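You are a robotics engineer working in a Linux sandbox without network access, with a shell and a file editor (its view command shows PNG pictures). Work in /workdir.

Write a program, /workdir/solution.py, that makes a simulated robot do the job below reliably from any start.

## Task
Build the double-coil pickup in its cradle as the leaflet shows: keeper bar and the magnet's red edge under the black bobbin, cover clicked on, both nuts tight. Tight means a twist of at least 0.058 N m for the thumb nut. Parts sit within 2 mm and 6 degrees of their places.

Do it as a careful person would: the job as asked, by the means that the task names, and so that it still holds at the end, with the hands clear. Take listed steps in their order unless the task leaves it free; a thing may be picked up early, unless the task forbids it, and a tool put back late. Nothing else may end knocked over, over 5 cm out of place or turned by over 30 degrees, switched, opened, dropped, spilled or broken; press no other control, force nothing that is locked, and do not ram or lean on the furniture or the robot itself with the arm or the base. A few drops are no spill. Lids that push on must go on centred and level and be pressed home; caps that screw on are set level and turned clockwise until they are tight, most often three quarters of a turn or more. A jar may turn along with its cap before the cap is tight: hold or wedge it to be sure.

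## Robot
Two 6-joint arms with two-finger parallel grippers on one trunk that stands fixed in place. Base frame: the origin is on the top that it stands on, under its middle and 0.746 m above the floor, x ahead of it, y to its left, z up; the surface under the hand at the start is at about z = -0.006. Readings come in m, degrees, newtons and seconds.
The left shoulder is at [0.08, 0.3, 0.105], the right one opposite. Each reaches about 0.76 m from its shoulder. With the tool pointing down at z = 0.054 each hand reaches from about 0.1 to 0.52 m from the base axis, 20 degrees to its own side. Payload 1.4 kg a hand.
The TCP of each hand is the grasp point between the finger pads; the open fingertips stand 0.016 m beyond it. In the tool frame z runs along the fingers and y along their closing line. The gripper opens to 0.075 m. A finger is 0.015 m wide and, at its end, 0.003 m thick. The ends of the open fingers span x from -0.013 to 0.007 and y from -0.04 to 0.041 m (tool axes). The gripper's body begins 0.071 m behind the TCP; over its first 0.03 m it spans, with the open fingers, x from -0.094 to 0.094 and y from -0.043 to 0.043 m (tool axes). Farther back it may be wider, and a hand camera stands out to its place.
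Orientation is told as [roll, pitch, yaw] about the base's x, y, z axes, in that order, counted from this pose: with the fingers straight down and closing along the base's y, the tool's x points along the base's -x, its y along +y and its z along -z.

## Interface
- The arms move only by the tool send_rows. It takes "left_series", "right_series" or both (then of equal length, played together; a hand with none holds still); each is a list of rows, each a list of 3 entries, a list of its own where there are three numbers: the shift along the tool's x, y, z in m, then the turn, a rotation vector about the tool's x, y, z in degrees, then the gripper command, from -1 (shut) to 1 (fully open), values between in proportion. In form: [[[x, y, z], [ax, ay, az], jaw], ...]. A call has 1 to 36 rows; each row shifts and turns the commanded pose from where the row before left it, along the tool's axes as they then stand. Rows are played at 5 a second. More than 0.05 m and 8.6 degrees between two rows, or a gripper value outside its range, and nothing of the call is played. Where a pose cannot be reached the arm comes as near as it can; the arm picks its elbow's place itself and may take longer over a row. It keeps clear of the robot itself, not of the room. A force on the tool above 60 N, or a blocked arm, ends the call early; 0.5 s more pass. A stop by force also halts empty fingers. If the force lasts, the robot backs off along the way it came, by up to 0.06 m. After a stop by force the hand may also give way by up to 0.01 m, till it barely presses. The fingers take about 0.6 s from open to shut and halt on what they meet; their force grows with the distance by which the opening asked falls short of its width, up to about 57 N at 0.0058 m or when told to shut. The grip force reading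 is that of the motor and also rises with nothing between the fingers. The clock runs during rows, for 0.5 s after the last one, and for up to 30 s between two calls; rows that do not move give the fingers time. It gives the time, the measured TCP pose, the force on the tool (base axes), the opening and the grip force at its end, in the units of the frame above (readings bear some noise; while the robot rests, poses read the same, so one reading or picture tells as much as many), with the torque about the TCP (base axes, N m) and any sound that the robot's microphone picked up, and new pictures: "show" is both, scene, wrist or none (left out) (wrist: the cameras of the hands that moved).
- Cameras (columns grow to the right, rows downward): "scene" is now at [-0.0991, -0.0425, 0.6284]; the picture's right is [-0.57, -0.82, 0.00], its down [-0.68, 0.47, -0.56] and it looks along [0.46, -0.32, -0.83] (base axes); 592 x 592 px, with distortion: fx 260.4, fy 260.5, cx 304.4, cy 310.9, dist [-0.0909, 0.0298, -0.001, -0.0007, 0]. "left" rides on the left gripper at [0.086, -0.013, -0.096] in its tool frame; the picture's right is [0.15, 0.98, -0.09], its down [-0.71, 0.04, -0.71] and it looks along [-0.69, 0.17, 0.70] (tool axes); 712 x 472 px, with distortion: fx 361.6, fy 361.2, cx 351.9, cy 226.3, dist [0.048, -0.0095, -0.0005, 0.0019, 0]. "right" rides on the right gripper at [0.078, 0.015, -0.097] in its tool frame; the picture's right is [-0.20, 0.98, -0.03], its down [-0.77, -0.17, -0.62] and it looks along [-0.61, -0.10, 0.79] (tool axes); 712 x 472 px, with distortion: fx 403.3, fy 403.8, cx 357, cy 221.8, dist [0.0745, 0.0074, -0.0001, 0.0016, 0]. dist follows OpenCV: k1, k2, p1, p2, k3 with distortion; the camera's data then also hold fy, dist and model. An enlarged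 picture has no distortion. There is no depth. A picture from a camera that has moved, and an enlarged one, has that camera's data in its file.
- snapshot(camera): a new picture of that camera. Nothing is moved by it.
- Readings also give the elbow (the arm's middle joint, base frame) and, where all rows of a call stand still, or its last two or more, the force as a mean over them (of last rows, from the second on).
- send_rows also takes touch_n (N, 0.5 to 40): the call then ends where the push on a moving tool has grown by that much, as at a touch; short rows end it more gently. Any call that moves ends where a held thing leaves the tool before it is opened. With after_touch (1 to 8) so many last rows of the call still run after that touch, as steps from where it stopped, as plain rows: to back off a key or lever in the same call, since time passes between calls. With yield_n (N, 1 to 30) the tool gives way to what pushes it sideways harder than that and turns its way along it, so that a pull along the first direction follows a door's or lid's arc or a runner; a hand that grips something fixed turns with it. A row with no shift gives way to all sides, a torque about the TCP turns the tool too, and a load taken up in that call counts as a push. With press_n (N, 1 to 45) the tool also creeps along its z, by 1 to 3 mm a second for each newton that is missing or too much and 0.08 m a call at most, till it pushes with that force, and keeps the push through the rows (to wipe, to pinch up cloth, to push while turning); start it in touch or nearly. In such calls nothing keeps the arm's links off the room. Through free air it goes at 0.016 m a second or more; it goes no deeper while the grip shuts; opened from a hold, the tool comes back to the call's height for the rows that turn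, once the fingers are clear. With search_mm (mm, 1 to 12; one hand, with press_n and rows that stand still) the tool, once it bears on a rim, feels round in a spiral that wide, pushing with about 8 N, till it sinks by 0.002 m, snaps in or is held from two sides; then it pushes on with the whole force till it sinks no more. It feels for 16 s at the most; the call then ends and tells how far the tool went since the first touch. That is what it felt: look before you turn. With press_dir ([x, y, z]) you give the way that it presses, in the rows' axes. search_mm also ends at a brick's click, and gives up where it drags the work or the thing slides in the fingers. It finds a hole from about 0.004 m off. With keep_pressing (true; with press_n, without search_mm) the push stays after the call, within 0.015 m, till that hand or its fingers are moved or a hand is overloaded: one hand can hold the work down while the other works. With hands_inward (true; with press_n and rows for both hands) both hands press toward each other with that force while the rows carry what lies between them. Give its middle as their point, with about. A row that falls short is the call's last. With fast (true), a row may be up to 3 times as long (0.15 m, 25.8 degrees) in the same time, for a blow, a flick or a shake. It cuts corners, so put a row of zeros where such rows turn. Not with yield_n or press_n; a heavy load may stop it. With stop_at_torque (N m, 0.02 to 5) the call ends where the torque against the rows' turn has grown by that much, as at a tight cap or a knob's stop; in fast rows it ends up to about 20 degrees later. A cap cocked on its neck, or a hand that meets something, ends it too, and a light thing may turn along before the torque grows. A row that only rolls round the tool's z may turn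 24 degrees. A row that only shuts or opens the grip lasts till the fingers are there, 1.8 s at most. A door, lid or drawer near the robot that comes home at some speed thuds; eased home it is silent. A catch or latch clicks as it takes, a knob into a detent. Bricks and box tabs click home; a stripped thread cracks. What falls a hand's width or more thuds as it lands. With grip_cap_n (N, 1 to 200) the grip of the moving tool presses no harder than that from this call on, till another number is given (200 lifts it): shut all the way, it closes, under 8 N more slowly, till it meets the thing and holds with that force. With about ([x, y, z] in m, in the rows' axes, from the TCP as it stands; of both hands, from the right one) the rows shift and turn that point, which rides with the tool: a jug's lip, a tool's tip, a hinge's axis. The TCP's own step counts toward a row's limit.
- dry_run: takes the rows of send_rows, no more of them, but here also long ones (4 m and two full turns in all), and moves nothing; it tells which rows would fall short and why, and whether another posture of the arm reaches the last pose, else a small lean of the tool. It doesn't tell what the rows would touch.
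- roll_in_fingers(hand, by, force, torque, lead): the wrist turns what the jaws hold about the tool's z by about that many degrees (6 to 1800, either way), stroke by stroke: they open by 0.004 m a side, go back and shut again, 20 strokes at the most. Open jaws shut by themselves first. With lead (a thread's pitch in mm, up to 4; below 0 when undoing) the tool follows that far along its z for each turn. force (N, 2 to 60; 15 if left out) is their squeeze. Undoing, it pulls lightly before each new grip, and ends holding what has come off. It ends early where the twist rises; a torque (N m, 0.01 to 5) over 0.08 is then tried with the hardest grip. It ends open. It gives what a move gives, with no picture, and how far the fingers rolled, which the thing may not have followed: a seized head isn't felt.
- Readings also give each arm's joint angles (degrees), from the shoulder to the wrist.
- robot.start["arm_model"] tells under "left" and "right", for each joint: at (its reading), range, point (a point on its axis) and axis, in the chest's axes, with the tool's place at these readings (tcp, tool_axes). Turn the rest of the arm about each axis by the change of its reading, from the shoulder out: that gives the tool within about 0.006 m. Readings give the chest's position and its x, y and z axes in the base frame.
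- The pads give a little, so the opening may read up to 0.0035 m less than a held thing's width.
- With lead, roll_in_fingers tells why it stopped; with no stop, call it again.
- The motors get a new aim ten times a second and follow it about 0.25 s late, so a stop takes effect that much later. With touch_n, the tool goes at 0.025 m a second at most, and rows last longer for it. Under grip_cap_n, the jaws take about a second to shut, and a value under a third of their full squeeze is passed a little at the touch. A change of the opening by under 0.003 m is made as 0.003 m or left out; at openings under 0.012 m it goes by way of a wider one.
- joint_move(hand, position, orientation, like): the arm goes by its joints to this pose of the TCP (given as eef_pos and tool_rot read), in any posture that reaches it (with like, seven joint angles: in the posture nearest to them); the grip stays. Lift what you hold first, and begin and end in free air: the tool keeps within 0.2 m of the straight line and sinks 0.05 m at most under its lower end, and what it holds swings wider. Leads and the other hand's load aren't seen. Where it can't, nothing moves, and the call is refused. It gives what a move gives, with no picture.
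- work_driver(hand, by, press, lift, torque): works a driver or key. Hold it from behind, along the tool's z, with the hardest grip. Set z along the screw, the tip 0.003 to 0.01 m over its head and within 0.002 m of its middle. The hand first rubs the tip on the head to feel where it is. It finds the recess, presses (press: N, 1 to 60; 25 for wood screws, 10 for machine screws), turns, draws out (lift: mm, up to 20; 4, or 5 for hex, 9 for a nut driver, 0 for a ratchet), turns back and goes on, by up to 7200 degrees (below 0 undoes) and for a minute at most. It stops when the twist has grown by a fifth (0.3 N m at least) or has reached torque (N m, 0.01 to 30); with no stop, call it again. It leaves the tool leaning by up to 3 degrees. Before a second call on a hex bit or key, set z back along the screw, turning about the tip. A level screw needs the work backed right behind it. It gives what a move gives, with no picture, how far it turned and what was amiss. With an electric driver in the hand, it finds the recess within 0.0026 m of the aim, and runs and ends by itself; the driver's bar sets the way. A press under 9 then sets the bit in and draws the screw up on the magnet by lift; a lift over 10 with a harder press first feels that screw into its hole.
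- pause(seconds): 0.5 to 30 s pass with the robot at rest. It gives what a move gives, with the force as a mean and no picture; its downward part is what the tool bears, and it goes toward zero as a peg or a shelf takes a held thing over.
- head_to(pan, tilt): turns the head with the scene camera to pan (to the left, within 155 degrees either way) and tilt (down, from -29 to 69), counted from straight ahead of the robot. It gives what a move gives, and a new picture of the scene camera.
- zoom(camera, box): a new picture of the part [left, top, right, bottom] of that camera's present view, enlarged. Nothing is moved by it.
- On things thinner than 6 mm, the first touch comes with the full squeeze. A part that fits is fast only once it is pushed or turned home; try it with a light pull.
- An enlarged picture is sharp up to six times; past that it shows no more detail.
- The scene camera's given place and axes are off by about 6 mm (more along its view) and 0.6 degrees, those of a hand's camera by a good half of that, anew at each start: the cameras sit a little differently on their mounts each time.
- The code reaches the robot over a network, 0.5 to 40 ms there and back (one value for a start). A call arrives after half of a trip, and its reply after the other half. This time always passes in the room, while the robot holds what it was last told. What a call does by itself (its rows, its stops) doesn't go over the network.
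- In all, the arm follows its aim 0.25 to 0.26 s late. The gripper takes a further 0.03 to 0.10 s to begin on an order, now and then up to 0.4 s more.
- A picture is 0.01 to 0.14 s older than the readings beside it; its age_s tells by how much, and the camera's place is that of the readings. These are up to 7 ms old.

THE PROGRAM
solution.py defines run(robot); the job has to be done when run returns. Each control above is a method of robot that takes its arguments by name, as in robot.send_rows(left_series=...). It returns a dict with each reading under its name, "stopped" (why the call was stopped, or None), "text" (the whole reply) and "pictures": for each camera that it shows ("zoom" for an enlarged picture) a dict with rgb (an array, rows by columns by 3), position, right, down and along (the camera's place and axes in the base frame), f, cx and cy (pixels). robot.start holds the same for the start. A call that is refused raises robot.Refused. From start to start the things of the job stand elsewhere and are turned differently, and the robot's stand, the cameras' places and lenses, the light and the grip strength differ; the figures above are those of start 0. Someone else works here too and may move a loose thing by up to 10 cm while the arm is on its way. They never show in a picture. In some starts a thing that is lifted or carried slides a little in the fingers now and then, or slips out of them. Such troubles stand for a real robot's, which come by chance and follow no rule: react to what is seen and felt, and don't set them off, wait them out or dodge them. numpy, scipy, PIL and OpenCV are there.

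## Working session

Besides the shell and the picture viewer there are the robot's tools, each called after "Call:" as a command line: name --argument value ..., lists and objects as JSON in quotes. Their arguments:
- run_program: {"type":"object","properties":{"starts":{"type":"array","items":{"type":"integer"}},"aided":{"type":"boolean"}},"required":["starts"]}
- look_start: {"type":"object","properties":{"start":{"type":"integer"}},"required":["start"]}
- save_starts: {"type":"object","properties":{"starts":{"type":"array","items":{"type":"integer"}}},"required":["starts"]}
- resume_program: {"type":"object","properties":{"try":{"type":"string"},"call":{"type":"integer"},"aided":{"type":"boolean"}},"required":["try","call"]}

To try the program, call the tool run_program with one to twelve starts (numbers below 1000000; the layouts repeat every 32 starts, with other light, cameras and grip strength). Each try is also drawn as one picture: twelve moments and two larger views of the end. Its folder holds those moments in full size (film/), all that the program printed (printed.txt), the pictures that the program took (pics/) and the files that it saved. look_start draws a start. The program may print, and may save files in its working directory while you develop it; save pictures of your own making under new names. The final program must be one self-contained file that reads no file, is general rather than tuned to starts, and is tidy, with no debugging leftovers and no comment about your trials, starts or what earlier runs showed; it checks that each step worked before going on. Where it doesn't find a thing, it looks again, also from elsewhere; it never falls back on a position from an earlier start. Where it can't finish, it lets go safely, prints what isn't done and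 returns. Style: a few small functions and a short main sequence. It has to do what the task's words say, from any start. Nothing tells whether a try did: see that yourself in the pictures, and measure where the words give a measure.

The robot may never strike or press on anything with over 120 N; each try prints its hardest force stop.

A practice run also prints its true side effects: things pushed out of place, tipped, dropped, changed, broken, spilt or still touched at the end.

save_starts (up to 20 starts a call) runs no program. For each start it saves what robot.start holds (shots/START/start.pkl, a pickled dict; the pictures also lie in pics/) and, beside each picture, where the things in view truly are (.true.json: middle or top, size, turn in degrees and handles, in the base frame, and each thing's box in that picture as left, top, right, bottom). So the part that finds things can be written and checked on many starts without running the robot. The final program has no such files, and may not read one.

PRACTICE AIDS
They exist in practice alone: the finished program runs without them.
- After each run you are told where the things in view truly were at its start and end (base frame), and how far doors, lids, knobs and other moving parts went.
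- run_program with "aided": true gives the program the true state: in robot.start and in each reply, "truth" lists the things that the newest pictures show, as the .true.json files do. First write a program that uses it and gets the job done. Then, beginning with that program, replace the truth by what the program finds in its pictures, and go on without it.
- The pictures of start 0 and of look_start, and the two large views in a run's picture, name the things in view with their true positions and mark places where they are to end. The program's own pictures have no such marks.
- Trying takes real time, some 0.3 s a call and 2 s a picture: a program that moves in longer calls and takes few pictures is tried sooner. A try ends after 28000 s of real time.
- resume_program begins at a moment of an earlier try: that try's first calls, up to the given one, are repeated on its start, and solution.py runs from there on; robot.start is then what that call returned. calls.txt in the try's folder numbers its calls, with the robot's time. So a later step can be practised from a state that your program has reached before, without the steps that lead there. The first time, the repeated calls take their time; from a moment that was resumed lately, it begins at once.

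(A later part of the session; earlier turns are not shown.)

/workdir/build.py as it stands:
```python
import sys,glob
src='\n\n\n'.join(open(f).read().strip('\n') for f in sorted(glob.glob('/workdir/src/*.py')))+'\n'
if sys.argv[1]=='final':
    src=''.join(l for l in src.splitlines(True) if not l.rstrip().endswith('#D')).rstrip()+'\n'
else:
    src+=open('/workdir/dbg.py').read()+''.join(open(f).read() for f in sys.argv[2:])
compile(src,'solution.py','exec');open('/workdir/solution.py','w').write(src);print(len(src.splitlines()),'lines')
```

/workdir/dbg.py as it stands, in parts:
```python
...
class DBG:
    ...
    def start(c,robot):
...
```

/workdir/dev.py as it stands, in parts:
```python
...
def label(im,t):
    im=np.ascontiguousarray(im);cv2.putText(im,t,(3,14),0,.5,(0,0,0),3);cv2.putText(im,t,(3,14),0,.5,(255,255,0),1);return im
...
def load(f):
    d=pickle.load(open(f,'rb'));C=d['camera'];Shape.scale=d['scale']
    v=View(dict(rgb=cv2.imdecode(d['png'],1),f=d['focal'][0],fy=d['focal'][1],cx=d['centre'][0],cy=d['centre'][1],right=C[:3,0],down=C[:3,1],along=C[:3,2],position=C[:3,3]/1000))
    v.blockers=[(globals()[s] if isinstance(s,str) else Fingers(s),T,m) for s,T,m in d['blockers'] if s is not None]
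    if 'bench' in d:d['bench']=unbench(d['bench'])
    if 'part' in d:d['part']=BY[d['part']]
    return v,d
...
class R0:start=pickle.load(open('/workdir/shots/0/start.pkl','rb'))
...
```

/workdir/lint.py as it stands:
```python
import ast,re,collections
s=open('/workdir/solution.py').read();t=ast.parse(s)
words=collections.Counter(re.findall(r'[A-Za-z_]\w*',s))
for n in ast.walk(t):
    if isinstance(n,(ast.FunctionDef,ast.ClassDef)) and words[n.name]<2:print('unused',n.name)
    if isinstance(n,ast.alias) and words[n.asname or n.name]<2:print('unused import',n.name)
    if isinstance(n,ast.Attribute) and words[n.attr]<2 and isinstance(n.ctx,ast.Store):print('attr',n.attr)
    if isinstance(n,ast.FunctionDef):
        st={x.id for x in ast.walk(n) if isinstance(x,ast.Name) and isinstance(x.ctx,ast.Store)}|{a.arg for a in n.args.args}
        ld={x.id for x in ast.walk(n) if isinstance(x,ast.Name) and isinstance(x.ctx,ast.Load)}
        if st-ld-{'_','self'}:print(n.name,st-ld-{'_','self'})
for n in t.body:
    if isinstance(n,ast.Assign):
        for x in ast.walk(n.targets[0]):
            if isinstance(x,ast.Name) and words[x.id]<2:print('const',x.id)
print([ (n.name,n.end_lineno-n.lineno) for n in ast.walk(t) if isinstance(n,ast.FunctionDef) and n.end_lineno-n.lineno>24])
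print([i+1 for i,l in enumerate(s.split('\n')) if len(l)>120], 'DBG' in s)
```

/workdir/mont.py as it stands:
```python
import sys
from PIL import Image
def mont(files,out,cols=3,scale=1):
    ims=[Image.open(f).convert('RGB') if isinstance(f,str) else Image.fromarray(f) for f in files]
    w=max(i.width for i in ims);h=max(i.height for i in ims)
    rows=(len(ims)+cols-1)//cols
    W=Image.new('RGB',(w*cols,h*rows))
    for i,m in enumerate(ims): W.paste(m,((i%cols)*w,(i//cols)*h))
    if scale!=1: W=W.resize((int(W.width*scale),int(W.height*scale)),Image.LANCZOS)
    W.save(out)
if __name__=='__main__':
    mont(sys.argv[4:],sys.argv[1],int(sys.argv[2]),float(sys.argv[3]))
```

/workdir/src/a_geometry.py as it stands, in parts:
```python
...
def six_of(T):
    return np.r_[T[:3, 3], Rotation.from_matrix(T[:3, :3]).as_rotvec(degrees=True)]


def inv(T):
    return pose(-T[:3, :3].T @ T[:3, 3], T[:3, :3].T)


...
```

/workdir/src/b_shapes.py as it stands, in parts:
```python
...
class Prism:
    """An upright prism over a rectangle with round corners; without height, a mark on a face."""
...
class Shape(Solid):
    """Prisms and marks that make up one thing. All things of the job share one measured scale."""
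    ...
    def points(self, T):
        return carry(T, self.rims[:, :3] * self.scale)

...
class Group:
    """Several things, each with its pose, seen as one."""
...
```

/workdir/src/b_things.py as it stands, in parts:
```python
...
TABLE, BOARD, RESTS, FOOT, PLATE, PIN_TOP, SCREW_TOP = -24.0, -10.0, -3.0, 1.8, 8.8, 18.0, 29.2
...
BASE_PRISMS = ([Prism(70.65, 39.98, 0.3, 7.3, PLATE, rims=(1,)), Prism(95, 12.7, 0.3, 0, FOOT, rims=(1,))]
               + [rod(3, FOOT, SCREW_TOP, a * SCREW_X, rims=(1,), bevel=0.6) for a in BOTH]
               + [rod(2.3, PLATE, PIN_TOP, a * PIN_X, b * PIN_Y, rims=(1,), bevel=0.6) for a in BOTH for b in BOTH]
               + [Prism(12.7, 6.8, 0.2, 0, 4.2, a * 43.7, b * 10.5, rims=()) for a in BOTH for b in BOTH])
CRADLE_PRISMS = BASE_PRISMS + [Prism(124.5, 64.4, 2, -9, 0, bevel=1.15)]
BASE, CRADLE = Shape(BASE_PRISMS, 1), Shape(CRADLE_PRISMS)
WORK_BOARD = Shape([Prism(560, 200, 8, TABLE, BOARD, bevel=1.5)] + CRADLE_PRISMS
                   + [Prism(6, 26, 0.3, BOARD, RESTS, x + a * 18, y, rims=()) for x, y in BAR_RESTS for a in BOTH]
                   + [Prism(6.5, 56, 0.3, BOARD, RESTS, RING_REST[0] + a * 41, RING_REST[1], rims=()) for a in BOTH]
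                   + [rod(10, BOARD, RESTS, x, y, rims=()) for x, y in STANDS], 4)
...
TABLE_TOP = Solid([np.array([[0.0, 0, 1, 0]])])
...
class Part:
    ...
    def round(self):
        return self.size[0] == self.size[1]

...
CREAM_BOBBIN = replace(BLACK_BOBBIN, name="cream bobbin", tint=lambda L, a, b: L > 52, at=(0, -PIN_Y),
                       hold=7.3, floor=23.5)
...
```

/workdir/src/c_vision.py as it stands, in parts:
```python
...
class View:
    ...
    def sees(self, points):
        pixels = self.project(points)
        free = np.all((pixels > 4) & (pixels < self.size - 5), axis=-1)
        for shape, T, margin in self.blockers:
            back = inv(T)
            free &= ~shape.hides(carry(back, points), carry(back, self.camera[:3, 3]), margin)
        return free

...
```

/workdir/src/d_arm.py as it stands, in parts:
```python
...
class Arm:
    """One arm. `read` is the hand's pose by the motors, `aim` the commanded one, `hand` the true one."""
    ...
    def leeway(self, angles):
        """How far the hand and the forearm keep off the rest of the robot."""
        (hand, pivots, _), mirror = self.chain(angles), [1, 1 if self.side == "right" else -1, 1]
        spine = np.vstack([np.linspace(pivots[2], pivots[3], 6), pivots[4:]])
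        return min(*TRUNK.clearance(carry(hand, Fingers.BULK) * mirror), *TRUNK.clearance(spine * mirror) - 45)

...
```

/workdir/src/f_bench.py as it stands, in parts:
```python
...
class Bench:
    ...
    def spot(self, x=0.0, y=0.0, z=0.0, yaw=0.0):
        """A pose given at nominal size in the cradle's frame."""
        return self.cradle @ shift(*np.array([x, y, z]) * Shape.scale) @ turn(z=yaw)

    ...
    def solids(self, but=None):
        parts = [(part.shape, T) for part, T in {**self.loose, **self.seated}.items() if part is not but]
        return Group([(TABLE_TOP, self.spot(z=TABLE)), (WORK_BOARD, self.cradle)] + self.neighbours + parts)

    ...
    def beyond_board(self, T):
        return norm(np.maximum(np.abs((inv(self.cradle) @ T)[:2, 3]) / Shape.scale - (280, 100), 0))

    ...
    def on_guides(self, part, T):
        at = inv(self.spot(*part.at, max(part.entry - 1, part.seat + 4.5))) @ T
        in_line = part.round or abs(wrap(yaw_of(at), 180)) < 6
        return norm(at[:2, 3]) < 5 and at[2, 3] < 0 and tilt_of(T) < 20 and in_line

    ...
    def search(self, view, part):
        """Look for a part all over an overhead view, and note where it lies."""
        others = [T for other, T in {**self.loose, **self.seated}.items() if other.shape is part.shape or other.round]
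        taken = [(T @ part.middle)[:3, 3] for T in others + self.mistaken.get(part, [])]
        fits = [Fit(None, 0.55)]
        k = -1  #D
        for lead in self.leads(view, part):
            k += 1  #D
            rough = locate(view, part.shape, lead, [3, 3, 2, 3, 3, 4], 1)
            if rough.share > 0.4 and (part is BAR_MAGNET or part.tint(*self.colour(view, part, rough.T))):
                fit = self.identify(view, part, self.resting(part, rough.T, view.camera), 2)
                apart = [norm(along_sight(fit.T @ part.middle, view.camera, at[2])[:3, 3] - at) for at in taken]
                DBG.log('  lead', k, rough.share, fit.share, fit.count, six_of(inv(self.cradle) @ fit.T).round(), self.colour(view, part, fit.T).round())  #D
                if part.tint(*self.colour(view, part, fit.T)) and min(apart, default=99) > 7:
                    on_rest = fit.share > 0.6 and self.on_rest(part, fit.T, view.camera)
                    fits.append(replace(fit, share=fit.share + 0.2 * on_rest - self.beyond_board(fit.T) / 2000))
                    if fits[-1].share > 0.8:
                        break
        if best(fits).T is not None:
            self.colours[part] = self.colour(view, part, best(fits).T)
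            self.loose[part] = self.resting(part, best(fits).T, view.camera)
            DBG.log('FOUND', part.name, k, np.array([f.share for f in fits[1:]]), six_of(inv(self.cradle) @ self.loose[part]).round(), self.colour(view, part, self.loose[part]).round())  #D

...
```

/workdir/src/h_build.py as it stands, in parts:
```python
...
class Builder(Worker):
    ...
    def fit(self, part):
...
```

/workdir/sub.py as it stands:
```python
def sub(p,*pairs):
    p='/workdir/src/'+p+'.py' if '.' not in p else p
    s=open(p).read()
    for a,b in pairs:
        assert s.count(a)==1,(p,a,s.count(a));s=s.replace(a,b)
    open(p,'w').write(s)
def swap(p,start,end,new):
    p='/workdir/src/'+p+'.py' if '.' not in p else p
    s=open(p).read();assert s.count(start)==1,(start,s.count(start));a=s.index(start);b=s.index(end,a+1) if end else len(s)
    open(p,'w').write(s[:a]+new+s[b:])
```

```bash
cd /workdir && ./T2 > tmp/T2_before.txt; ./P <<'E'
from sub import *
sub('b_things',("BASE, CRADLE = Shape(BASE_PRISMS, 1), Shape(CRADLE_PRISMS)\n","BASE, CRADLE = Shape(BASE_PRISMS, 1), Shape(CRADLE_PRISMS)\nUNDER_PLATE = Shape([Prism(70, 39.5, 0.3, BOARD, PLATE)])\n"))
sub('f_bench',("        return Group([(TABLE_TOP, self.spot(z=TABLE)), (WORK_BOARD, self.cradle)] + self.neighbours + parts)",
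"        fixed = [(TABLE_TOP, self.spot(z=TABLE)), (WORK_BOARD, self.cradle), (UNDER_PLATE, self.cradle)]\n        return Group(fixed + self.neighbours + parts)"),
("                    fits.append(replace(fit, share=fit.share + 0.2 * on_rest - self.beyond_board(fit.T) / 2000))",
"                    doubt = 0.5 * np.mean(~view.sees(part.shape.points(fit.T))) + self.beyond_board(fit.T) / 2000\n                    fits.append(replace(fit, share=fit.share + 0.2 * on_rest - doubt))"))
E
./T2 > tmp/T2_after.txt; cat tmp/T2_before.txt; echo; cat tmp/T2_after.txt
```

```text
Still running in the background as job /tmp/bash_jobs.1000/80ba54114540 (pid 12307).
```

```bash
cd /workdir && ./P <<'E'
from dev import *
for f in ['runs/042_start143/dbg/1112_find.pkl','runs/042_start150/dbg/1177_find.pkl']:
    v,d=load(f);b=d['bench'];b.loose.pop(CREAM_BOBBIN,None)
    b.search(v,CREAM_BOBBIN);T=b.loose[CREAM_BOBBIN]
    print(six_of(inv(b.cradle)@T).round(1),b.on_guides(CREAM_BOBBIN,T))
E
```

```text
[  0.6  -6.9   8.7  -0.    0.2 179.9] True
[   0.9   -6.6    9.7   -0.    -0.1 -179.8] True
```

```bash
cd /workdir && cat /tmp/bash_jobs.1000/80ba54114540/stdout /tmp/bash_jobs.1000/80ba54114540/stderr; grep -n "solids" src/*.py | cut -c1-170
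```

```text
32 62s left sleeve MISSING | right sleeve MISSING | mounting ring MISSING | left nut MISSING | right nut MISSING
33 38s right sleeve MISSING | mounting ring MISSING | left nut MISSING | right nut MISSING
34 16s 
35 26s 
37 58s left sleeve MISSING | right sleeve MISSING | mounting ring MISSING | right nut MISSING
43 31s 
44 58s cover MISSING | right sleeve MISSING
45 26s cover MISSING | left sleeve [ 3. -1. -0.] tilt 0/0 | right nut [4. 0. 0.] tilt 0/0
46 35s 
48 23s 
49 47s left sleeve MISSING | right sleeve MISSING | mounting ring MISSING | left nut MISSING | right nut MISSING
50 43s 
56 38s 
62 20s cream bobbin [ 2.  3. -0.] tilt 0/0

32 58s left sleeve MISSING | right sleeve MISSING | mounting ring MISSING | left nut MISSING | right nut MISSING
33 41s right sleeve MISSING | mounting ring MISSING | left nut MISSING | right nut MISSING
34 16s 
35 25s 
37 57s left sleeve MISSING | right sleeve MISSING | mounting ring MISSING | right nut MISSING
43 31s 
44 59s cover MISSING | right sleeve MISSING
45 24s cover MISSING | left sleeve [ 3. -1. -0.] tilt 0/0 | right nut [4. 0. 0.] tilt 0/0
46 34s 
48 26s 
49 47s left sleeve MISSING | right sleeve MISSING | mounting ring MISSING | left nut MISSING | right nut MISSING
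50 43s 
56 37s 
62 26s cream bobbin [ 2.  3. -0.] tilt 0/0
src/b_shapes.py:86:        self.solids = [p for p in prisms if p.high > p.low]
src/b_shapes.py:88:        super().__init__([p.planes() for p in self.solids])
src/b_shapes.py:113:        flanks = np.vstack([p.flanks(eye / self.scale, self.spacing * 0.6) for p in self.solids])
src/d_arm.py:105:    def room(self, T, solids):
src/d_arm.py:106:        """How far the hand at T keeps off the solids and the robot; far below zero if it cannot get there."""
src/d_arm.py:107:        room = solids.clearance(carry(T, Fingers.BULK)).min()
src/f_bench.py:26:    def solids(self, but=None):
src/f_bench.py:63:        solids, rims = self.solids(part), part.shape.points(inv(part.middle))[::3]
src/f_bench.py:67:            if solids.clearance(points).min() > -2 and solids.hides(points, camera[:3, 3], -2).mean() < 0.25:
src/f_bench.py:78:        board = board[view.sees(board) & ~self.solids().hides(board + [0, 0, 2], view.camera[:3, 3], 1)]
src/f_bench.py:87:        return np.ptp(np.sum(self.solids(part).clearance(places + column) < 0, axis=1)) == 0
src/f_bench.py:153:        solids, radius = self.solids(part), part.size[0] / 2 + 8
src/f_bench.py:158:        return [T for T in spots if solids.clearance(carry(T, disc * (radius + 12) + [0, 0, 4])).min() > 3
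src/f_bench.py:159:                and solids.clearance(carry(T, disc * radius - [0, 0, 1])).max() < 0]
src/f_bench.py:168:        self.bench, self.arm, self.part, self.solids = bench, arm, part, bench.solids(part)
src/f_bench.py:185:        room = self.arm.room(hand, self.solids) if lean < 1 else -np.inf
src/f_bench.py:200:            if self.solids.clearance(carry(T @ self.pose @ shift(x, 0, z), skin)).min() > -0.3:
src/f_bench.py:209:        return next((hand for hand in hands if self.solids.clearance(carry(hand, skin)).min() > 4), hands[-1])
src/g_job.py:37:                routes.setdefault(min(8, round(self.bench.solids().clearance(np.vstack(bulk)).min())), stops)
src/g_job.py:94:            if arm.room(stop, self.bench.solids()) > 8:
src/g_job.py:193:                arm.trim[2] -= np.clip(hold.solids.clearance(carry(arm.hand, Fingers(arm.jaw).skin)).min(), -3, 3)
```

```bash
cd /workdir && python3 build.py final && python3 lint.py; sed -n 1,30p solution.py; grep -n -i -E "DBG|truth|open\(|pickle|start [0-9]" solution.py; cp solution.py tmp/final_v1.py
```

```text
1621 lines
[('scan', 25), ('learn_errors', 26), ('get_ready', 26), ('pick', 29), ('insert', 26)]
[] False
"""Builds the double-coil pickup in its cradle. Lengths are in mm, angles in degrees.

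Every thing is known by a model of its edges. Fitting the models to the pictures tells where the
parts lie, how they sit in the fingers and where the hand truly is over the cradle.
"""
import copy
from collections import Counter, defaultdict
from contextlib import suppress
from dataclasses import dataclass, replace
from typing import Callable

import cv2
import numpy as np
from scipy.optimize import least_squares
from scipy.spatial import ConvexHull
from scipy.spatial.transform import Rotation

RANDOM = np.random.default_rng(0)


class Trouble(Exception):
    """A step did not work."""


# ---------------------------------------------------------------- poses

def pose(place=(0, 0, 0), axes=np.eye(3)):
    T = np.eye(4)
    T[:3, :3], T[:3, 3] = axes, place
    return T
```

Call:
run_program --starts '[175,179,180,182]'

```text
start 175: the program ran to its end; ended at 1283 s after 757 calls; force stops 1, the hardest at 60 N; side effects: none; picture: runs/043_start175/film.png
truly, at the start (base frame, m): maple spacer middle [0.193, -0.201, 0.016], turned -97.0 degrees; steel keeper bar middle [0.247, -0.216, 0.016], turned 73.0 degrees; bar magnet middle [0.3, -0.219, 0.016], turned 91.0 degrees; black bobbin middle [0.333, -0.112, 0.013], turned 85.0 degrees; cream bobbin middle [0.16, -0.065, 0.009], turned -179.0 degrees; mounting ring middle [0.162, -0.468, 0.017], turned -86.0 degrees; pickup cover middle [0.293, -0.392, 0.016], turned 120.0 degrees; alloy jig middle [0.325, 0.246, 0.017], turned -100.0 degrees; control plate work board middle [0.325, 0.246, 0.008], turned -100.0 degrees; double-coil pickup leaflet middle [0.487, -0.432, 0.127], turned -92.0 degrees; green tone pot middle [0.297, 0.387, 0.029], turned -100.0 degrees; brass control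 plate middle [0.403, 0.425, 0.016], turned -100.0 degrees; blue volume pot middle [0.305, 0.436, 0.029], turned -100.0 degrees; control plate leaflet middle [0.575, 0.204, 0.127], turned -100.0 degrees; pickup base plate middle [0.227, -0.336, 0.032], turned -100.0 degrees; humbucker work board middle [0.227, -0.336, 0.009], turned -100.0 degrees
truly, at the end (base frame, m): black bobbin middle [0.236, -0.337, 0.034], turned 80.0 degrees; cream bobbin middle [0.218, -0.334, 0.034], turned -100.0 degrees; mounting ring middle [0.228, -0.335, 0.036], turned 80.0 degrees; pickup cover middle [0.227, -0.336, 0.034], turned -100.0 degrees; thumb nut middle [0.234, -0.295, 0.043], turned -142.0 degrees; thumb nut middle [0.22, -0.376, 0.043], turned 52.0 degrees; green tone pot middle [0.297, 0.387, 0.029], turned -100.0 degrees; blue volume pot middle [0.305, 0.436, 0.029], turned -100.0 degrees; toggle switch middle [0.316, 0.484, 0.033], turned -100.0 degrees; brass control plate middle [0.403, 0.425, 0.016], turned -100.0 degrees; alloy jig middle [0.325, 0.246, 0.017], turned -100.0 degrees; control plate work board middle [0.325, 0.246, 0.008], turned -100.0 degrees; folded red t-shirt middle [0.016, -0.771, 0.024], turned -98.0 degrees; folded red t-shirt middle [0.033, -0.769, 0.003], turned -101.0 degrees; large ring nut middle [0.26, 0.122, 0.017], turned -100.0 degrees; small black ring nut middle [0.252, 0.073, 0.017], turned -100.0 degrees

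start 179: the program ran to its end; ended at 1203 s after 701 calls; force stops 0; side effects: none; picture: runs/043_start179/film.png
truly, at the start (base frame, m): maple spacer middle [0.21, -0.194, 0.02], turned -107.0 degrees; steel keeper bar middle [0.268, -0.205, 0.02], turned 86.0 degrees; bar magnet middle [0.318, -0.221, 0.02], turned 96.0 degrees; black bobbin middle [0.184, -0.062, 0.014], turned 135.0 degrees; cream bobbin middle [0.36, -0.098, 0.017], turned 128.0 degrees; mounting ring middle [0.176, -0.466, 0.021], turned 110.0 degrees; pickup cover middle [0.33, -0.387, 0.019], turned -69.0 degrees; alloy jig middle [0.353, 0.242, 0.021], turned -101.0 degrees; control plate work board middle [0.353, 0.242, 0.011], turned -101.0 degrees; green tone pot middle [0.326, 0.395, 0.034], turned -101.0 degrees; double-coil pickup leaflet middle [0.523, -0.406, 0.138], turned -102.0 degrees; brass control plate middle [0.441, 0.434, 0.02], turned -101.0 degrees; pickup base plate middle [0.243, -0.337, 0.036], turned -101.0 degrees; blue volume pot middle [0.336, 0.448, 0.034], turned -101.0 degrees; humbucker work board middle [0.243, -0.337, 0.013], turned -101.0 degrees; control plate leaflet middle [0.602, 0.195, 0.138], turned -101.0 degrees
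truly, at the end (base frame, m): black bobbin middle [0.252, -0.339, 0.039], turned 79.0 degrees; cream bobbin middle [0.234, -0.336, 0.039], turned -101.0 degrees; mounting ring middle [0.243, -0.338, 0.04], turned -102.0 degrees; pickup cover middle [0.243, -0.337, 0.038], turned 79.0 degrees; thumb nut middle [0.252, -0.295, 0.048], turned 111.0 degrees; thumb nut middle [0.235, -0.379, 0.048], turned 166.0 degrees; green tone pot middle [0.326, 0.395, 0.034], turned -101.0 degrees; blue volume pot middle [0.336, 0.448, 0.034], turned -101.0 degrees; toggle switch middle [0.349, 0.5, 0.039], turned -101.0 degrees; alloy jig middle [0.353, 0.242, 0.021], turned -101.0 degrees; control plate work board middle [0.353, 0.242, 0.011], turned -101.0 degrees; brass control plate middle [0.441, 0.434, 0.02], turned -101.0 degrees; folded red t-shirt middle [0.023, -0.768, 0.026], turned -99.0 degrees; folded red t-shirt middle [0.041, -0.766, 0.006], turned -102.0 degrees; large ring nut middle [0.28, 0.109, 0.022], turned -101.0 degrees; small black ring nut middle [0.27, 0.057, 0.022], turned -101.0 degrees

start 180: the program ran to its end; ended at 1347 s after 753 calls; force stops 0; side effects: none; picture: runs/043_start180/film.png
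truly, at the start (base frame, m): maple spacer middle [0.234, 0.022, 0.017], turned -73.0 degrees; steel keeper bar middle [0.295, 0.032, 0.017], turned 90.0 degrees; bar magnet middle [0.355, 0.039, 0.017], turned 83.0 degrees; black bobbin middle [0.408, 0.151, -0.001], turned -94.0 degrees; cream bobbin middle [0.117, 0.13, -0.001], turned 2.0 degrees; mounting ring middle [0.284, -0.262, 0.018], turned 73.0 degrees; height sleeve middle [0.277, -0.367, 0.023], turned -83.0 degrees; height sleeve middle [0.323, -0.361, 0.023], turned -83.0 degrees; pickup cover middle [0.192, -0.081, 0.013], turned -38.0 degrees; thumb nut middle [0.369, -0.355, 0.02], turned -107.0 degrees; thumb nut middle [0.416, -0.348, 0.02], turned 65.0 degrees; cream dome knob middle [0.306, 0.26, 0.023], turned -83.0 degrees; black dome knob middle [0.299, 0.316, 0.023], turned -83.0 degrees; small black ring nut middle [0.217, 0.283, 0.017], turned -83.0 degrees; small silver ring nut middle [0.224, 0.231, 0.017], turned -83.0 degrees; large ring nut middle [0.21, 0.335, 0.017], turned -83.0 degrees
truly, at the end (base frame, m): black bobbin middle [0.322, -0.104, 0.037], turned -83.0 degrees; cream bobbin middle [0.302, -0.107, 0.037], turned 97.0 degrees; mounting ring middle [0.313, -0.105, 0.038], turned 97.0 degrees; pickup cover middle [0.313, -0.105, 0.036], turned -82.0 degrees; thumb nut middle [0.307, -0.061, 0.046], turned 61.0 degrees; thumb nut middle [0.318, -0.15, 0.046], turned -135.0 degrees; large ring nut middle [0.21, 0.335, 0.017], turned -83.0 degrees; black dome knob middle [0.299, 0.316, 0.023], turned -83.0 degrees; alloy jig middle [0.237, 0.48, 0.016], turned -83.0 degrees; small black ring nut middle [0.217, 0.283, 0.017], turned -83.0 degrees; control plate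 work board middle [0.237, 0.48, 0.007], turned -83.0 degrees; cream dome knob middle [0.306, 0.26, 0.023], turned -83.0 degrees; small silver ring nut middle [0.224, 0.231, 0.017], turned -83.0 degrees; control plate leaflet middle [0.488, 0.513, 0.123], turned -83.0 degrees; folded red t-shirt middle [0.238, -0.583, 0.022], turned -81.0 degrees; folded red t-shirt middle [0.254, -0.575, 0.002], turned -84.0 degrees

start 182: the program ran to its end; ended at 510 s after 274 calls; force stops 0; side effects: none; picture: runs/043_start182/film.png
truly, at the start (base frame, m): maple spacer middle [0.209, 0.053, 0.014], turned 74.0 degrees; steel keeper bar middle [0.258, 0.062, 0.014], turned 105.0 degrees; bar magnet middle [0.319, 0.076, 0.014], turned -67.0 degrees; black bobbin middle [0.292, 0.191, 0.011], turned 93.0 degrees; cream bobbin middle [0.185, 0.199, 0.012], turned -38.0 degrees; mounting ring middle [0.276, -0.198, 0.015], turned 112.0 degrees; pickup cover middle [0.13, -0.058, 0.0], turned -137.0 degrees; thumb nut middle [0.348, -0.276, 0.017], turned -44.0 degrees; thumb nut middle [0.389, -0.269, 0.017], turned -118.0 degrees; cream dome knob middle [0.272, 0.295, 0.024], turned -80.0 degrees; black dome knob middle [0.262, 0.354, 0.024], turned -80.0 degrees; double-coil pickup leaflet middle [0.524, -0.122, 0.116], turned -80.0 degrees; small silver ring nut middle [0.186, 0.261, 0.018], turned -80.0 degrees; small black ring nut middle [0.177, 0.315, 0.018], turned -80.0 degrees; control plate leaflet middle [0.439, 0.568, 0.116], turned -80.0 degrees; pickup base plate middle [0.289, -0.056, 0.029], turned -80.0 degrees
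truly, at the end (base frame, m): maple spacer middle [0.28, -0.057, 0.025], turned 100.0 degrees; bar magnet middle [0.289, -0.056, 0.025], turned -80.0 degrees; black bobbin middle [0.298, -0.054, 0.032], turned -80.0 degrees; cream bobbin middle [0.093, 0.083, -0.002], turned -20.0 degrees; mounting ring middle [0.276, -0.198, 0.015], turned 112.0 degrees; pickup cover middle [0.13, -0.058, 0.0], turned -137.0 degrees; black dome knob middle [0.262, 0.354, 0.024], turned -80.0 degrees; cream dome knob middle [0.272, 0.295, 0.024], turned -80.0 degrees; large ring nut middle [0.167, 0.37, 0.018], turned -80.0 degrees; small black ring nut middle [0.177, 0.315, 0.018], turned -80.0 degrees; small silver ring nut middle [0.186, 0.261, 0.018], turned -80.0 degrees; alloy jig middle [0.189, 0.525, 0.017], turned -80.0 degrees; control plate work board middle [0.189, 0.525, 0.007], turned -80.0 degrees; pickup base plate middle [0.289, -0.056, 0.029], turned -80.0 degrees; humbucker work board middle [0.289, -0.056, 0.007], turned -80.0 degrees; control plate leaflet middle [0.439, 0.568, 0.116], turned -80.0 degrees
Stopped: the arm fell short. Not done: fit the cream bobbin, fit the cover, fit the left sleeve, fit the right sleeve, fit the mounting ring, fit the left nut, fit the right nut, tighten the right nut, tighten the left nut
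```

```bash
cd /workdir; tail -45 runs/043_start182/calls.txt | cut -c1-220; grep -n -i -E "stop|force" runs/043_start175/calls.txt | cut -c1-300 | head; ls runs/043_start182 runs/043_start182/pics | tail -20
```

```text
230 418.6 s send_rows
231 420.1 s send_rows
232 420.1 s zoom
233 422.1 s send_rows
234 423.7 s send_rows
235 424.6 s send_rows
236 425.9 s send_rows
237 426.8 s send_rows
238 426.8 s zoom
239 454.8 s send_rows
240 457.1 s send_rows
241 457.1 s zoom
242 461.6 s send_rows
243 461.6 s zoom
244 463.6 s send_rows
245 465.1 s send_rows
246 466.6 s send_rows
247 468.1 s send_rows
248 469.6 s send_rows
249 471.1 s send_rows
250 472.7 s send_rows
251 474.2 s send_rows
252 475.9 s send_rows
253 480.9 s send_rows
254 482.8 s send_rows
255 484.3 s send_rows
256 485.8 s send_rows
257 487.3 s send_rows
258 488.9 s send_rows
259 490.4 s send_rows
260 491.9 s send_rows
261 493.4 s send_rows
262 494.9 s send_rows
263 496.0 s send_rows
264 497.4 s send_rows
265 502.6 s send_rows
266 503.4 s send_rows
267 504.1 s send_rows
268 504.9 s send_rows
269 505.6 s send_rows
270 506.4 s send_rows
271 507.1 s send_rows
272 507.9 s send_rows
273 508.6 s send_rows
274 509.8 s send_rows
220_zoom.json
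220_zoom.png
222_zoom.json
222_zoom.png
244_zoom.json
244_zoom.png
246_zoom.json
246_zoom.png
253_zoom.json
253_zoom.png
257_zoom.json
257_zoom.png
265_zoom.json
265_zoom.png
271_zoom.json
271_zoom.png
275_zoom.json
275_zoom.png
277_zoom.json
277_zoom.png
```

View /workdir/runs/043_start182/film.png

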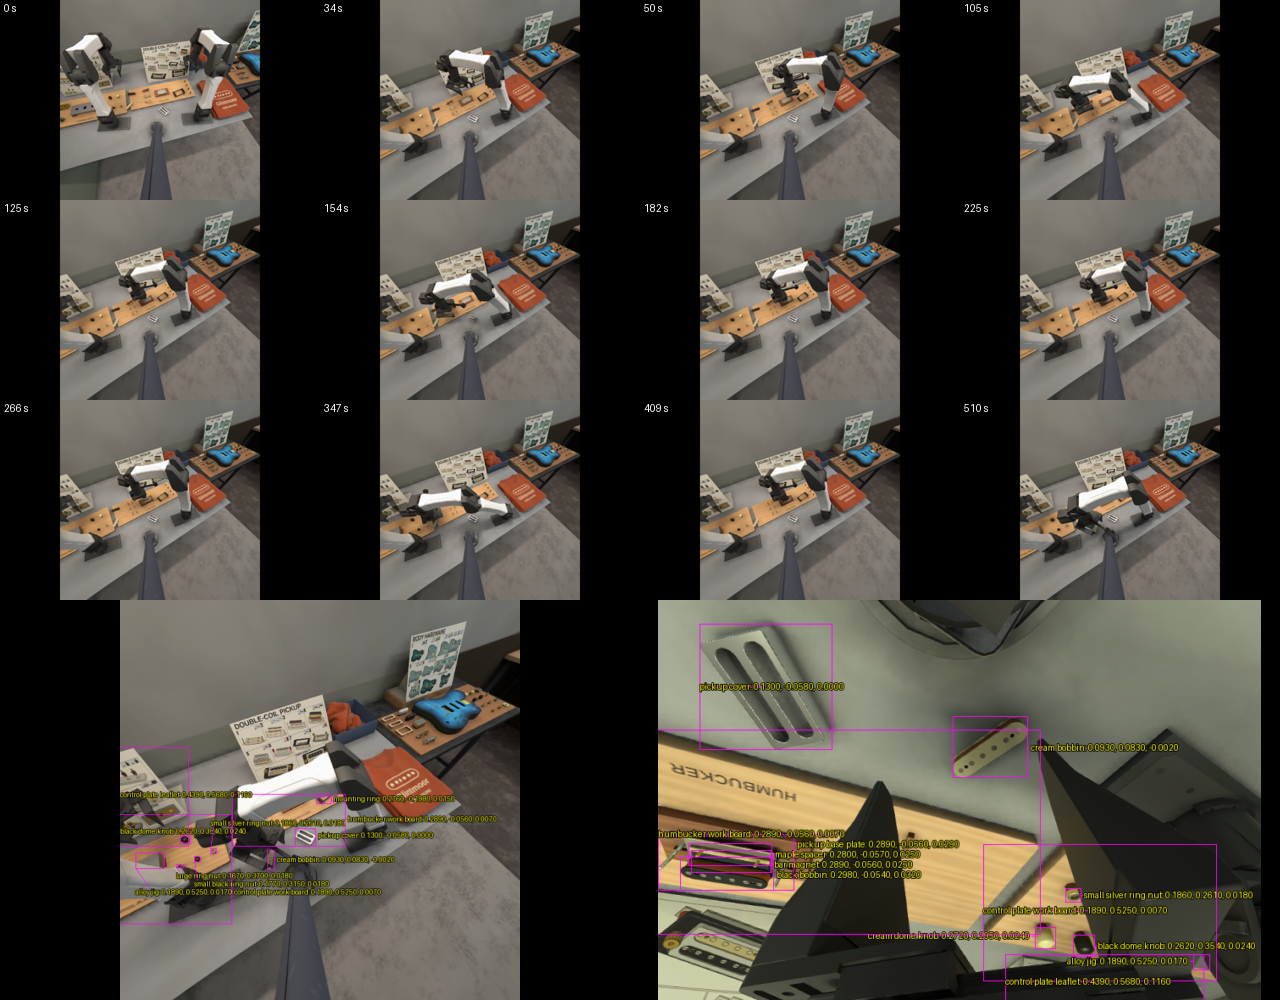

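```bash
cd /workdir && cat > solution.py <<'E'
def run(robot):
    print(robot.start['text'][-1500:])
E
```

```text
(no output)
```

Call:
resume_program --try "043_start182" --call 265

```text
start 182: the program ran to its end; ended at 503 s after 0 calls; force stops 0; side effects: none; picture: runs/044_start182/film.png
truly, at the start (base frame, m): maple spacer middle [0.209, 0.053, 0.014], turned 74.0 degrees; steel keeper bar middle [0.258, 0.062, 0.014], turned 105.0 degrees; bar magnet middle [0.319, 0.076, 0.014], turned -67.0 degrees; black bobbin middle [0.292, 0.191, 0.011], turned 93.0 degrees; cream bobbin middle [0.185, 0.199, 0.012], turned -38.0 degrees; mounting ring middle [0.276, -0.198, 0.015], turned 112.0 degrees; pickup cover middle [0.13, -0.058, 0.0], turned -137.0 degrees; thumb nut middle [0.348, -0.276, 0.017], turned -44.0 degrees; thumb nut middle [0.389, -0.269, 0.017], turned -118.0 degrees; cream dome knob middle [0.272, 0.295, 0.024], turned -80.0 degrees; black dome knob middle [0.262, 0.354, 0.024], turned -80.0 degrees; double-coil pickup leaflet middle [0.524, -0.122, 0.116], turned -80.0 degrees; small silver ring nut middle [0.186, 0.261, 0.018], turned -80.0 degrees; small black ring nut middle [0.177, 0.315, 0.018], turned -80.0 degrees; control plate leaflet middle [0.439, 0.568, 0.116], turned -80.0 degrees; pickup base plate middle [0.289, -0.056, 0.029], turned -80.0 degrees
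truly, at the end (base frame, m): maple spacer middle [0.28, -0.057, 0.025], turned 100.0 degrees; bar magnet middle [0.289, -0.056, 0.025], turned -80.0 degrees; black bobbin middle [0.298, -0.054, 0.032], turned -80.0 degrees; cream bobbin middle [0.093, 0.083, -0.002], turned -20.0 degrees; mounting ring middle [0.276, -0.198, 0.015], turned 112.0 degrees; pickup cover middle [0.13, -0.058, 0.0], turned -137.0 degrees; black dome knob middle [0.262, 0.354, 0.024], turned -80.0 degrees; cream dome knob middle [0.272, 0.295, 0.024], turned -80.0 degrees; large ring nut middle [0.167, 0.37, 0.018], turned -80.0 degrees; small black ring nut middle [0.177, 0.315, 0.018], turned -80.0 degrees; small silver ring nut middle [0.186, 0.261, 0.018], turned -80.0 degrees; alloy jig middle [0.189, 0.525, 0.017], turned -80.0 degrees; control plate work board middle [0.189, 0.525, 0.007], turned -80.0 degrees; pickup base plate middle [0.289, -0.056, 0.029], turned -80.0 degrees; humbucker work board middle [0.289, -0.056, 0.007], turned -80.0 degrees; control plate leaflet middle [0.439, 0.568, 0.116], turned -80.0 degrees
t: 502.6
left_eef_pos: [0.2532, 0.3879, 0.1454]
left_tool_rot: [0.3, 0.1, 24.8]
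left_contact_force: [1.7, 0.3, 1.1]
left_ft_torque: [-0.01, -0.02, 0.01]
left_gripper_width: 0.0749
left_finger_force: 0.1
left_joint angles: [-24.3, -3.3, 0.0, 103.2, 80.2, 90.3, 0.5]
left_elbow: [0.065, 0.302, 0.3689]
right_eef_pos: [0.072, 0.0547, 0.0951]
right_tool_rot: [1.6, -2.2, 47.2]
right_contact_force: [-0.8, 1.1, 0.7]
right_ft_torque: [-0.02, -0.03, 0.04]
right_gripper_width: 0.0749
right_finger_force: 0.1
right_joint angles: [83.9, 23.6, 0.0, 82.4, 71.2, 90.0, 36.7]
right_elbow: [0.0731, -0.1751, 0.3471]
right hand out of reach, approached as far as the arm can: row 21 (row 21: the arm would meet the robot's body; short by 0.004 m and 8.0 degrees)
right joints allow a turn about the tool's z of: [0.0, -110.0]
chest position: [0.0002, 0.0, 0.1052]
chest axes: [[1.0, 0.0, 0.0], [0.0, 1.0, 0.0], [0.0, 0.0, 1.0]]
head pan, tilt: [-20.0, 57.9]
```

```bash
cd /workdir && cp tmp/final_v1.py solution.py; cat t7.py | head -30; sed -n '/^class Fingers/,$p' src/b_shapes.py; for s in 175 179 180; do echo $s; grep -v -E "send_rows|zoom" runs/043_start$s/calls.txt | tr '\n' ';'; echo; done; sed -n 60,120p dev.py
```

```text
from dev import *
v,d=load(sys.argv[1]);b=d['bench'];p=d['part'];arms=[Arm(R0,'right'),Arm(R0,'left')]
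if len(sys.argv)>2:b.neighbours[-1]=(ROBOT_FEET,offset(np.array(eval(sys.argv[2]))))
T=b.loose[p];print(six_of(T).round())
for k,h in enumerate(holds_of(b,arms,p)):
    hand=T@h.pose;lean=tilt_of(hand)
    if lean>39:continue
    room=h.solids.clearance(carry(hand,Fingers.BULK));q=h.arm.posture(hand,-10)
    if q is None or room.min()<-5:continue
    print('  ',k,h.arm.side,'lean %.0f room %.0f'%(lean,room.min()),Fingers.BULK[room.argmin()],'lee %.0f'%h.arm.leeway(q),q.round(),'skin %.0f'%h.solids.clearance(carry(hand,Fingers(min(75,h.width+10)).skin)).min(),'%.1f %.1f'%(h.cost(T),h.adapt(T)))
class Fingers(Solid):
    """The gripper in the hand's frame: origin between the fingertips, z up, x away from the camera."""

    SECTIONS = ((0, -6, 6, 2.8), (25, -6, 25, 7.2), (48, -6, 44, 16.5), (75, -8, 85, 28))
    UNSEEN_TIP = 1.45
    BULK = np.array([(x, part * y, z) for part in np.linspace(-1, 1, 9) for x, y, z in (
        (45, 45, 34), (57, 45, 43), (70, 45, 52), (82, 45, 61), (95, 45, 70), (115, 35, 180), (90, 35, 260),
        (-8, 66, 80), (40, 66, 80), (85, 66, 80), (-65, 25, 88), (-80, 25, 88), (-95, 25, 88), (-105, 25, 130))])

    def __init__(self, opening):
        self.half = opening / 2
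        rings = np.array([[(x, self.half + y, z + self.UNSEEN_TIP) for x in (front, back) for y in (0, thickness)]
                          for z, front, back, thickness in self.SECTIONS])
        chunks = [rings[i:i + 2].reshape(-1, 3) * [1, side, 1] for side in (-1, 1) for i in range(3)]
        chunks.append(np.array([(x, y, z) for x in (-12, 95) for y in (-50, 50) for z in (87, 130)]))
        super().__init__([hull(chunk) for chunk in chunks])
        ridges = np.vstack([np.linspace(a, b, 6).reshape(-1, 3) for a, b in zip(rings, rings[1:])])
        self.skin = np.vstack([ridges * [1, side, 1] for side in (-1, 1)]) - [0, 0, self.UNSEEN_TIP]

    def edges(self, eye):
        outer = [((-6, 3.18, 2), (-6, 6.76, 22), 20), ((-6, 7.35, 26), (-6, 12.24, 38), 10),
                 ((-6, 0.6, 0), (-6, 2.2, 0), 5)]
        inner = [((-4, 0, 0), (3, 0, 0), 8), ((7.33, 0, 2), (22.8, 0, 22), 20)]
        rows = []
        for side in (-1, 1):
            for a, b, count in outer + (inner if side * eye[1] < self.half - 2 else []):
                a, b = (np.array([a, b]) + [0, self.half - 0.06, self.UNSEEN_TIP]) * [1, side, 1]
                rows.append(np.c_[np.linspace(a, b, count), np.tile((b - a) / norm(b - a), (count, 1))])
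        return np.hsplit(np.vstack(rows), 2)


175
3 9.9 s head_to;4 9.9 s snapshot;356 580.2 s snapshot;
179
3 9.8 s head_to;4 9.9 s snapshot;
180
3 9.8 s head_to;4 9.8 s snapshot;
    r=[r for r in sorted(glob.glob(f'/workdir/runs/*_start{s}')) if glob.glob(r+f'/dbg/*_{tag}.pkl')][0]
    vs=[load(f) for f in sorted(glob.glob(r+f'/dbg/*_{tag}.pkl'))]
    truth={}
    for f in sorted(glob.glob(r+'/dbg/*_[AB].pkl')):
        for n,ts in pickle.load(open(f,'rb'))['truth'].items():
            for t in ts:
                if all(norm(np.subtract(t['centre'],u['centre']))>.005 for u in truth.setdefault(n,[])):truth[n].append(t)
    return overhead([v for v,d in vs],(-40,-730),(570,290)),truth
STARTS=[32,33,34,35,37,43,44,45,46,48,49,50,56,62]
def prepared(s):
    v,T=scene(s);C,Shape.scale=pickle.load(open('/workdir/tmp/cradles.pkl','rb'))[s];G,nb,k,lf=pickle.load(open('/workdir/tmp/room.pkl','rb'))[s]
    class R:start=pickle.load(open('/workdir/shots/0/start.pkl','rb'))
    a=Arm(R,'right');a.angles=pickle.load(open(sorted(glob.glob(f'/workdir/runs/*_start{s}/dbg/*_A.pkl'))[0],'rb'))['angles']
    v.blockers=[(LEAFLET,lf,0),(LEAFLET,G@shift(-817,150),0),(ROBOT_FEET,np.eye(4),0),(a.bulk(),np.eye(4),0)]
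    return v,T,C
NAMES={'keeper bar':'steel keeper bar','magnet':'bar magnet','cover':'pickup cover','left sleeve':'height sleeve','right sleeve':'height sleeve','left nut':'thumb nut','right nut':'thumb nut'}
class R0:start=pickle.load(open('/workdir/shots/0/start.pkl','rb'))
def benched(s):
    v,T,C=prepared(s);old=Shape.scale;Shape.scale=T['humbucker work board'][0]['size'][0]/.56 if 'humbucker work board' in T else T['mounting ring'][0]['size'][0]*10;arm=v.blockers[-1];v.blockers=[]
    C0=shift(*C[:3,3])@turn(z=yaw_of(C));b=Bench(C0,180);eye=v.camera[:3,3]
    g=shift(*(C[:3,3]-eye)*(Shape.scale/old-1))@C
    fit=locate(v,WORK_BOARD,g,[2,2,2,.3,.3,.5]);v.move(C0@inv(fit.T));b.find_neighbours(v)
    v.blockers=[(x,P,-4) for x,P in b.neighbours if x in (LEAFLET,ROBOT_FEET)]
    return v,T,b
BY={p.name:p for p in PARTS}
def unbench(d):
    b=Bench(d['cradle'],d['facing']);b.loose={BY[n]:T for n,T in d['loose'].items()};b.seated={BY[n]:T for n,T in d['seated'].items()}
    b.neighbours=[(globals()[s] if isinstance(s,str) else NEXT_BOARD.resized(s),T) for s,T in d['neighbours']];return b
def rundir(s):return sorted(glob.glob(f'/workdir/runs/*_start{s}'))[-1]
BIN=BIN_AND_SHIRTS
```

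```bash
cd /workdir && sed -n 318,372p runs/043_start175/calls.txt | awk '{printf "%s:%s:%s ", $1,$2,substr($4,1,4)}'; echo; cat mont.py; ./P <<'E'
from dev import *
import re
a=Arm(R0,'right');print('leeway at stuck',a.leeway(np.array([83.9,23.6,82.4,71.2,90,36.7])),a.leeway(np.array([83.9,23.6,82.4,71.2,90,44.7])))
r='runs/043_start175';calls=[l.split() for l in open(r+'/calls.txt')];pc=[c for c in calls if c[3] in('zoom','snapshot','head_to')]
fs=sorted([f for f in glob.glob(r+'/pics/*.png') if not f.split('/')[-1].startswith('000')],key=lambda f:int(f.split('/')[-1].split('_')[0]));print(len(pc),len(fs))
sel=[(c,f) for c,f in zip(pc,fs) if 290<int(c[0])<400 and not 356<=int(c[0])<=364]
ims=[label(cv2.resize(cv2.imread(f),(427,283)),c[0]) for c,f in sel][:16]
while len(ims)%4:ims.append(ims[0]*0)
cv2.imwrite('tmp/m175.jpg',np.vstack([np.hstack(ims[i:i+4]) for i in range(0,len(ims),4)]))
E
```

```text
318:523.7:send 319:525.2:send 320:526.7:send 321:528.2:send 322:529.7:send 323:529.7:zoom 324:531.8:send 325:533.3:send 326:534.8:send 327:536.3:send 328:537.2:send 329:538.5:send 330:539.6:send 331:539.6:zoom 332:545.1:send 333:547.4:send 334:547.4:zoom 335:549.8:send 336:549.9:zoom 337:551.8:send 338:553.3:send 339:554.8:send 340:556.4:send 341:557.9:send 342:559.4:send 343:560.9:send 344:562.4:send 345:563.9:send 346:565.4:send 347:566.8:send 348:566.8:zoom 349:568.5:send 350:570.0:send 351:571.5:send 352:572.7:send 353:573.8:send 354:575.1:send 355:580.2:send 356:580.2:snap 357:580.2:zoom 358:580.3:zoom 359:580.3:zoom 360:580.4:zoom 361:580.4:zoom 362:580.5:zoom 363:580.5:zoom 364:580.5:zoom 365:587.6:send 366:589.7:send 367:589.8:zoom 368:592.2:send 369:592.2:zoom 370:594.4:send 371:595.9:send 372:597.4:send 
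import sys
from PIL import Image
def mont(files,out,cols=3,scale=1):
    ims=[Image.open(f).convert('RGB') if isinstance(f,str) else Image.fromarray(f) for f in files]
    w=max(i.width for i in ims);h=max(i.height for i in ims)
    rows=(len(ims)+cols-1)//cols
    W=Image.new('RGB',(w*cols,h*rows))
    for i,m in enumerate(ims): W.paste(m,((i%cols)*w,(i//cols)*h))
    if scale!=1: W=W.resize((int(W.width*scale),int(W.height*scale)),Image.LANCZOS)
    W.save(out)
if __name__=='__main__':
    mont(sys.argv[4:],sys.argv[1],int(sys.argv[2]),float(sys.argv[3]))
leeway at stuck -26.04485714867408 -37.73723308815181
147 147
```

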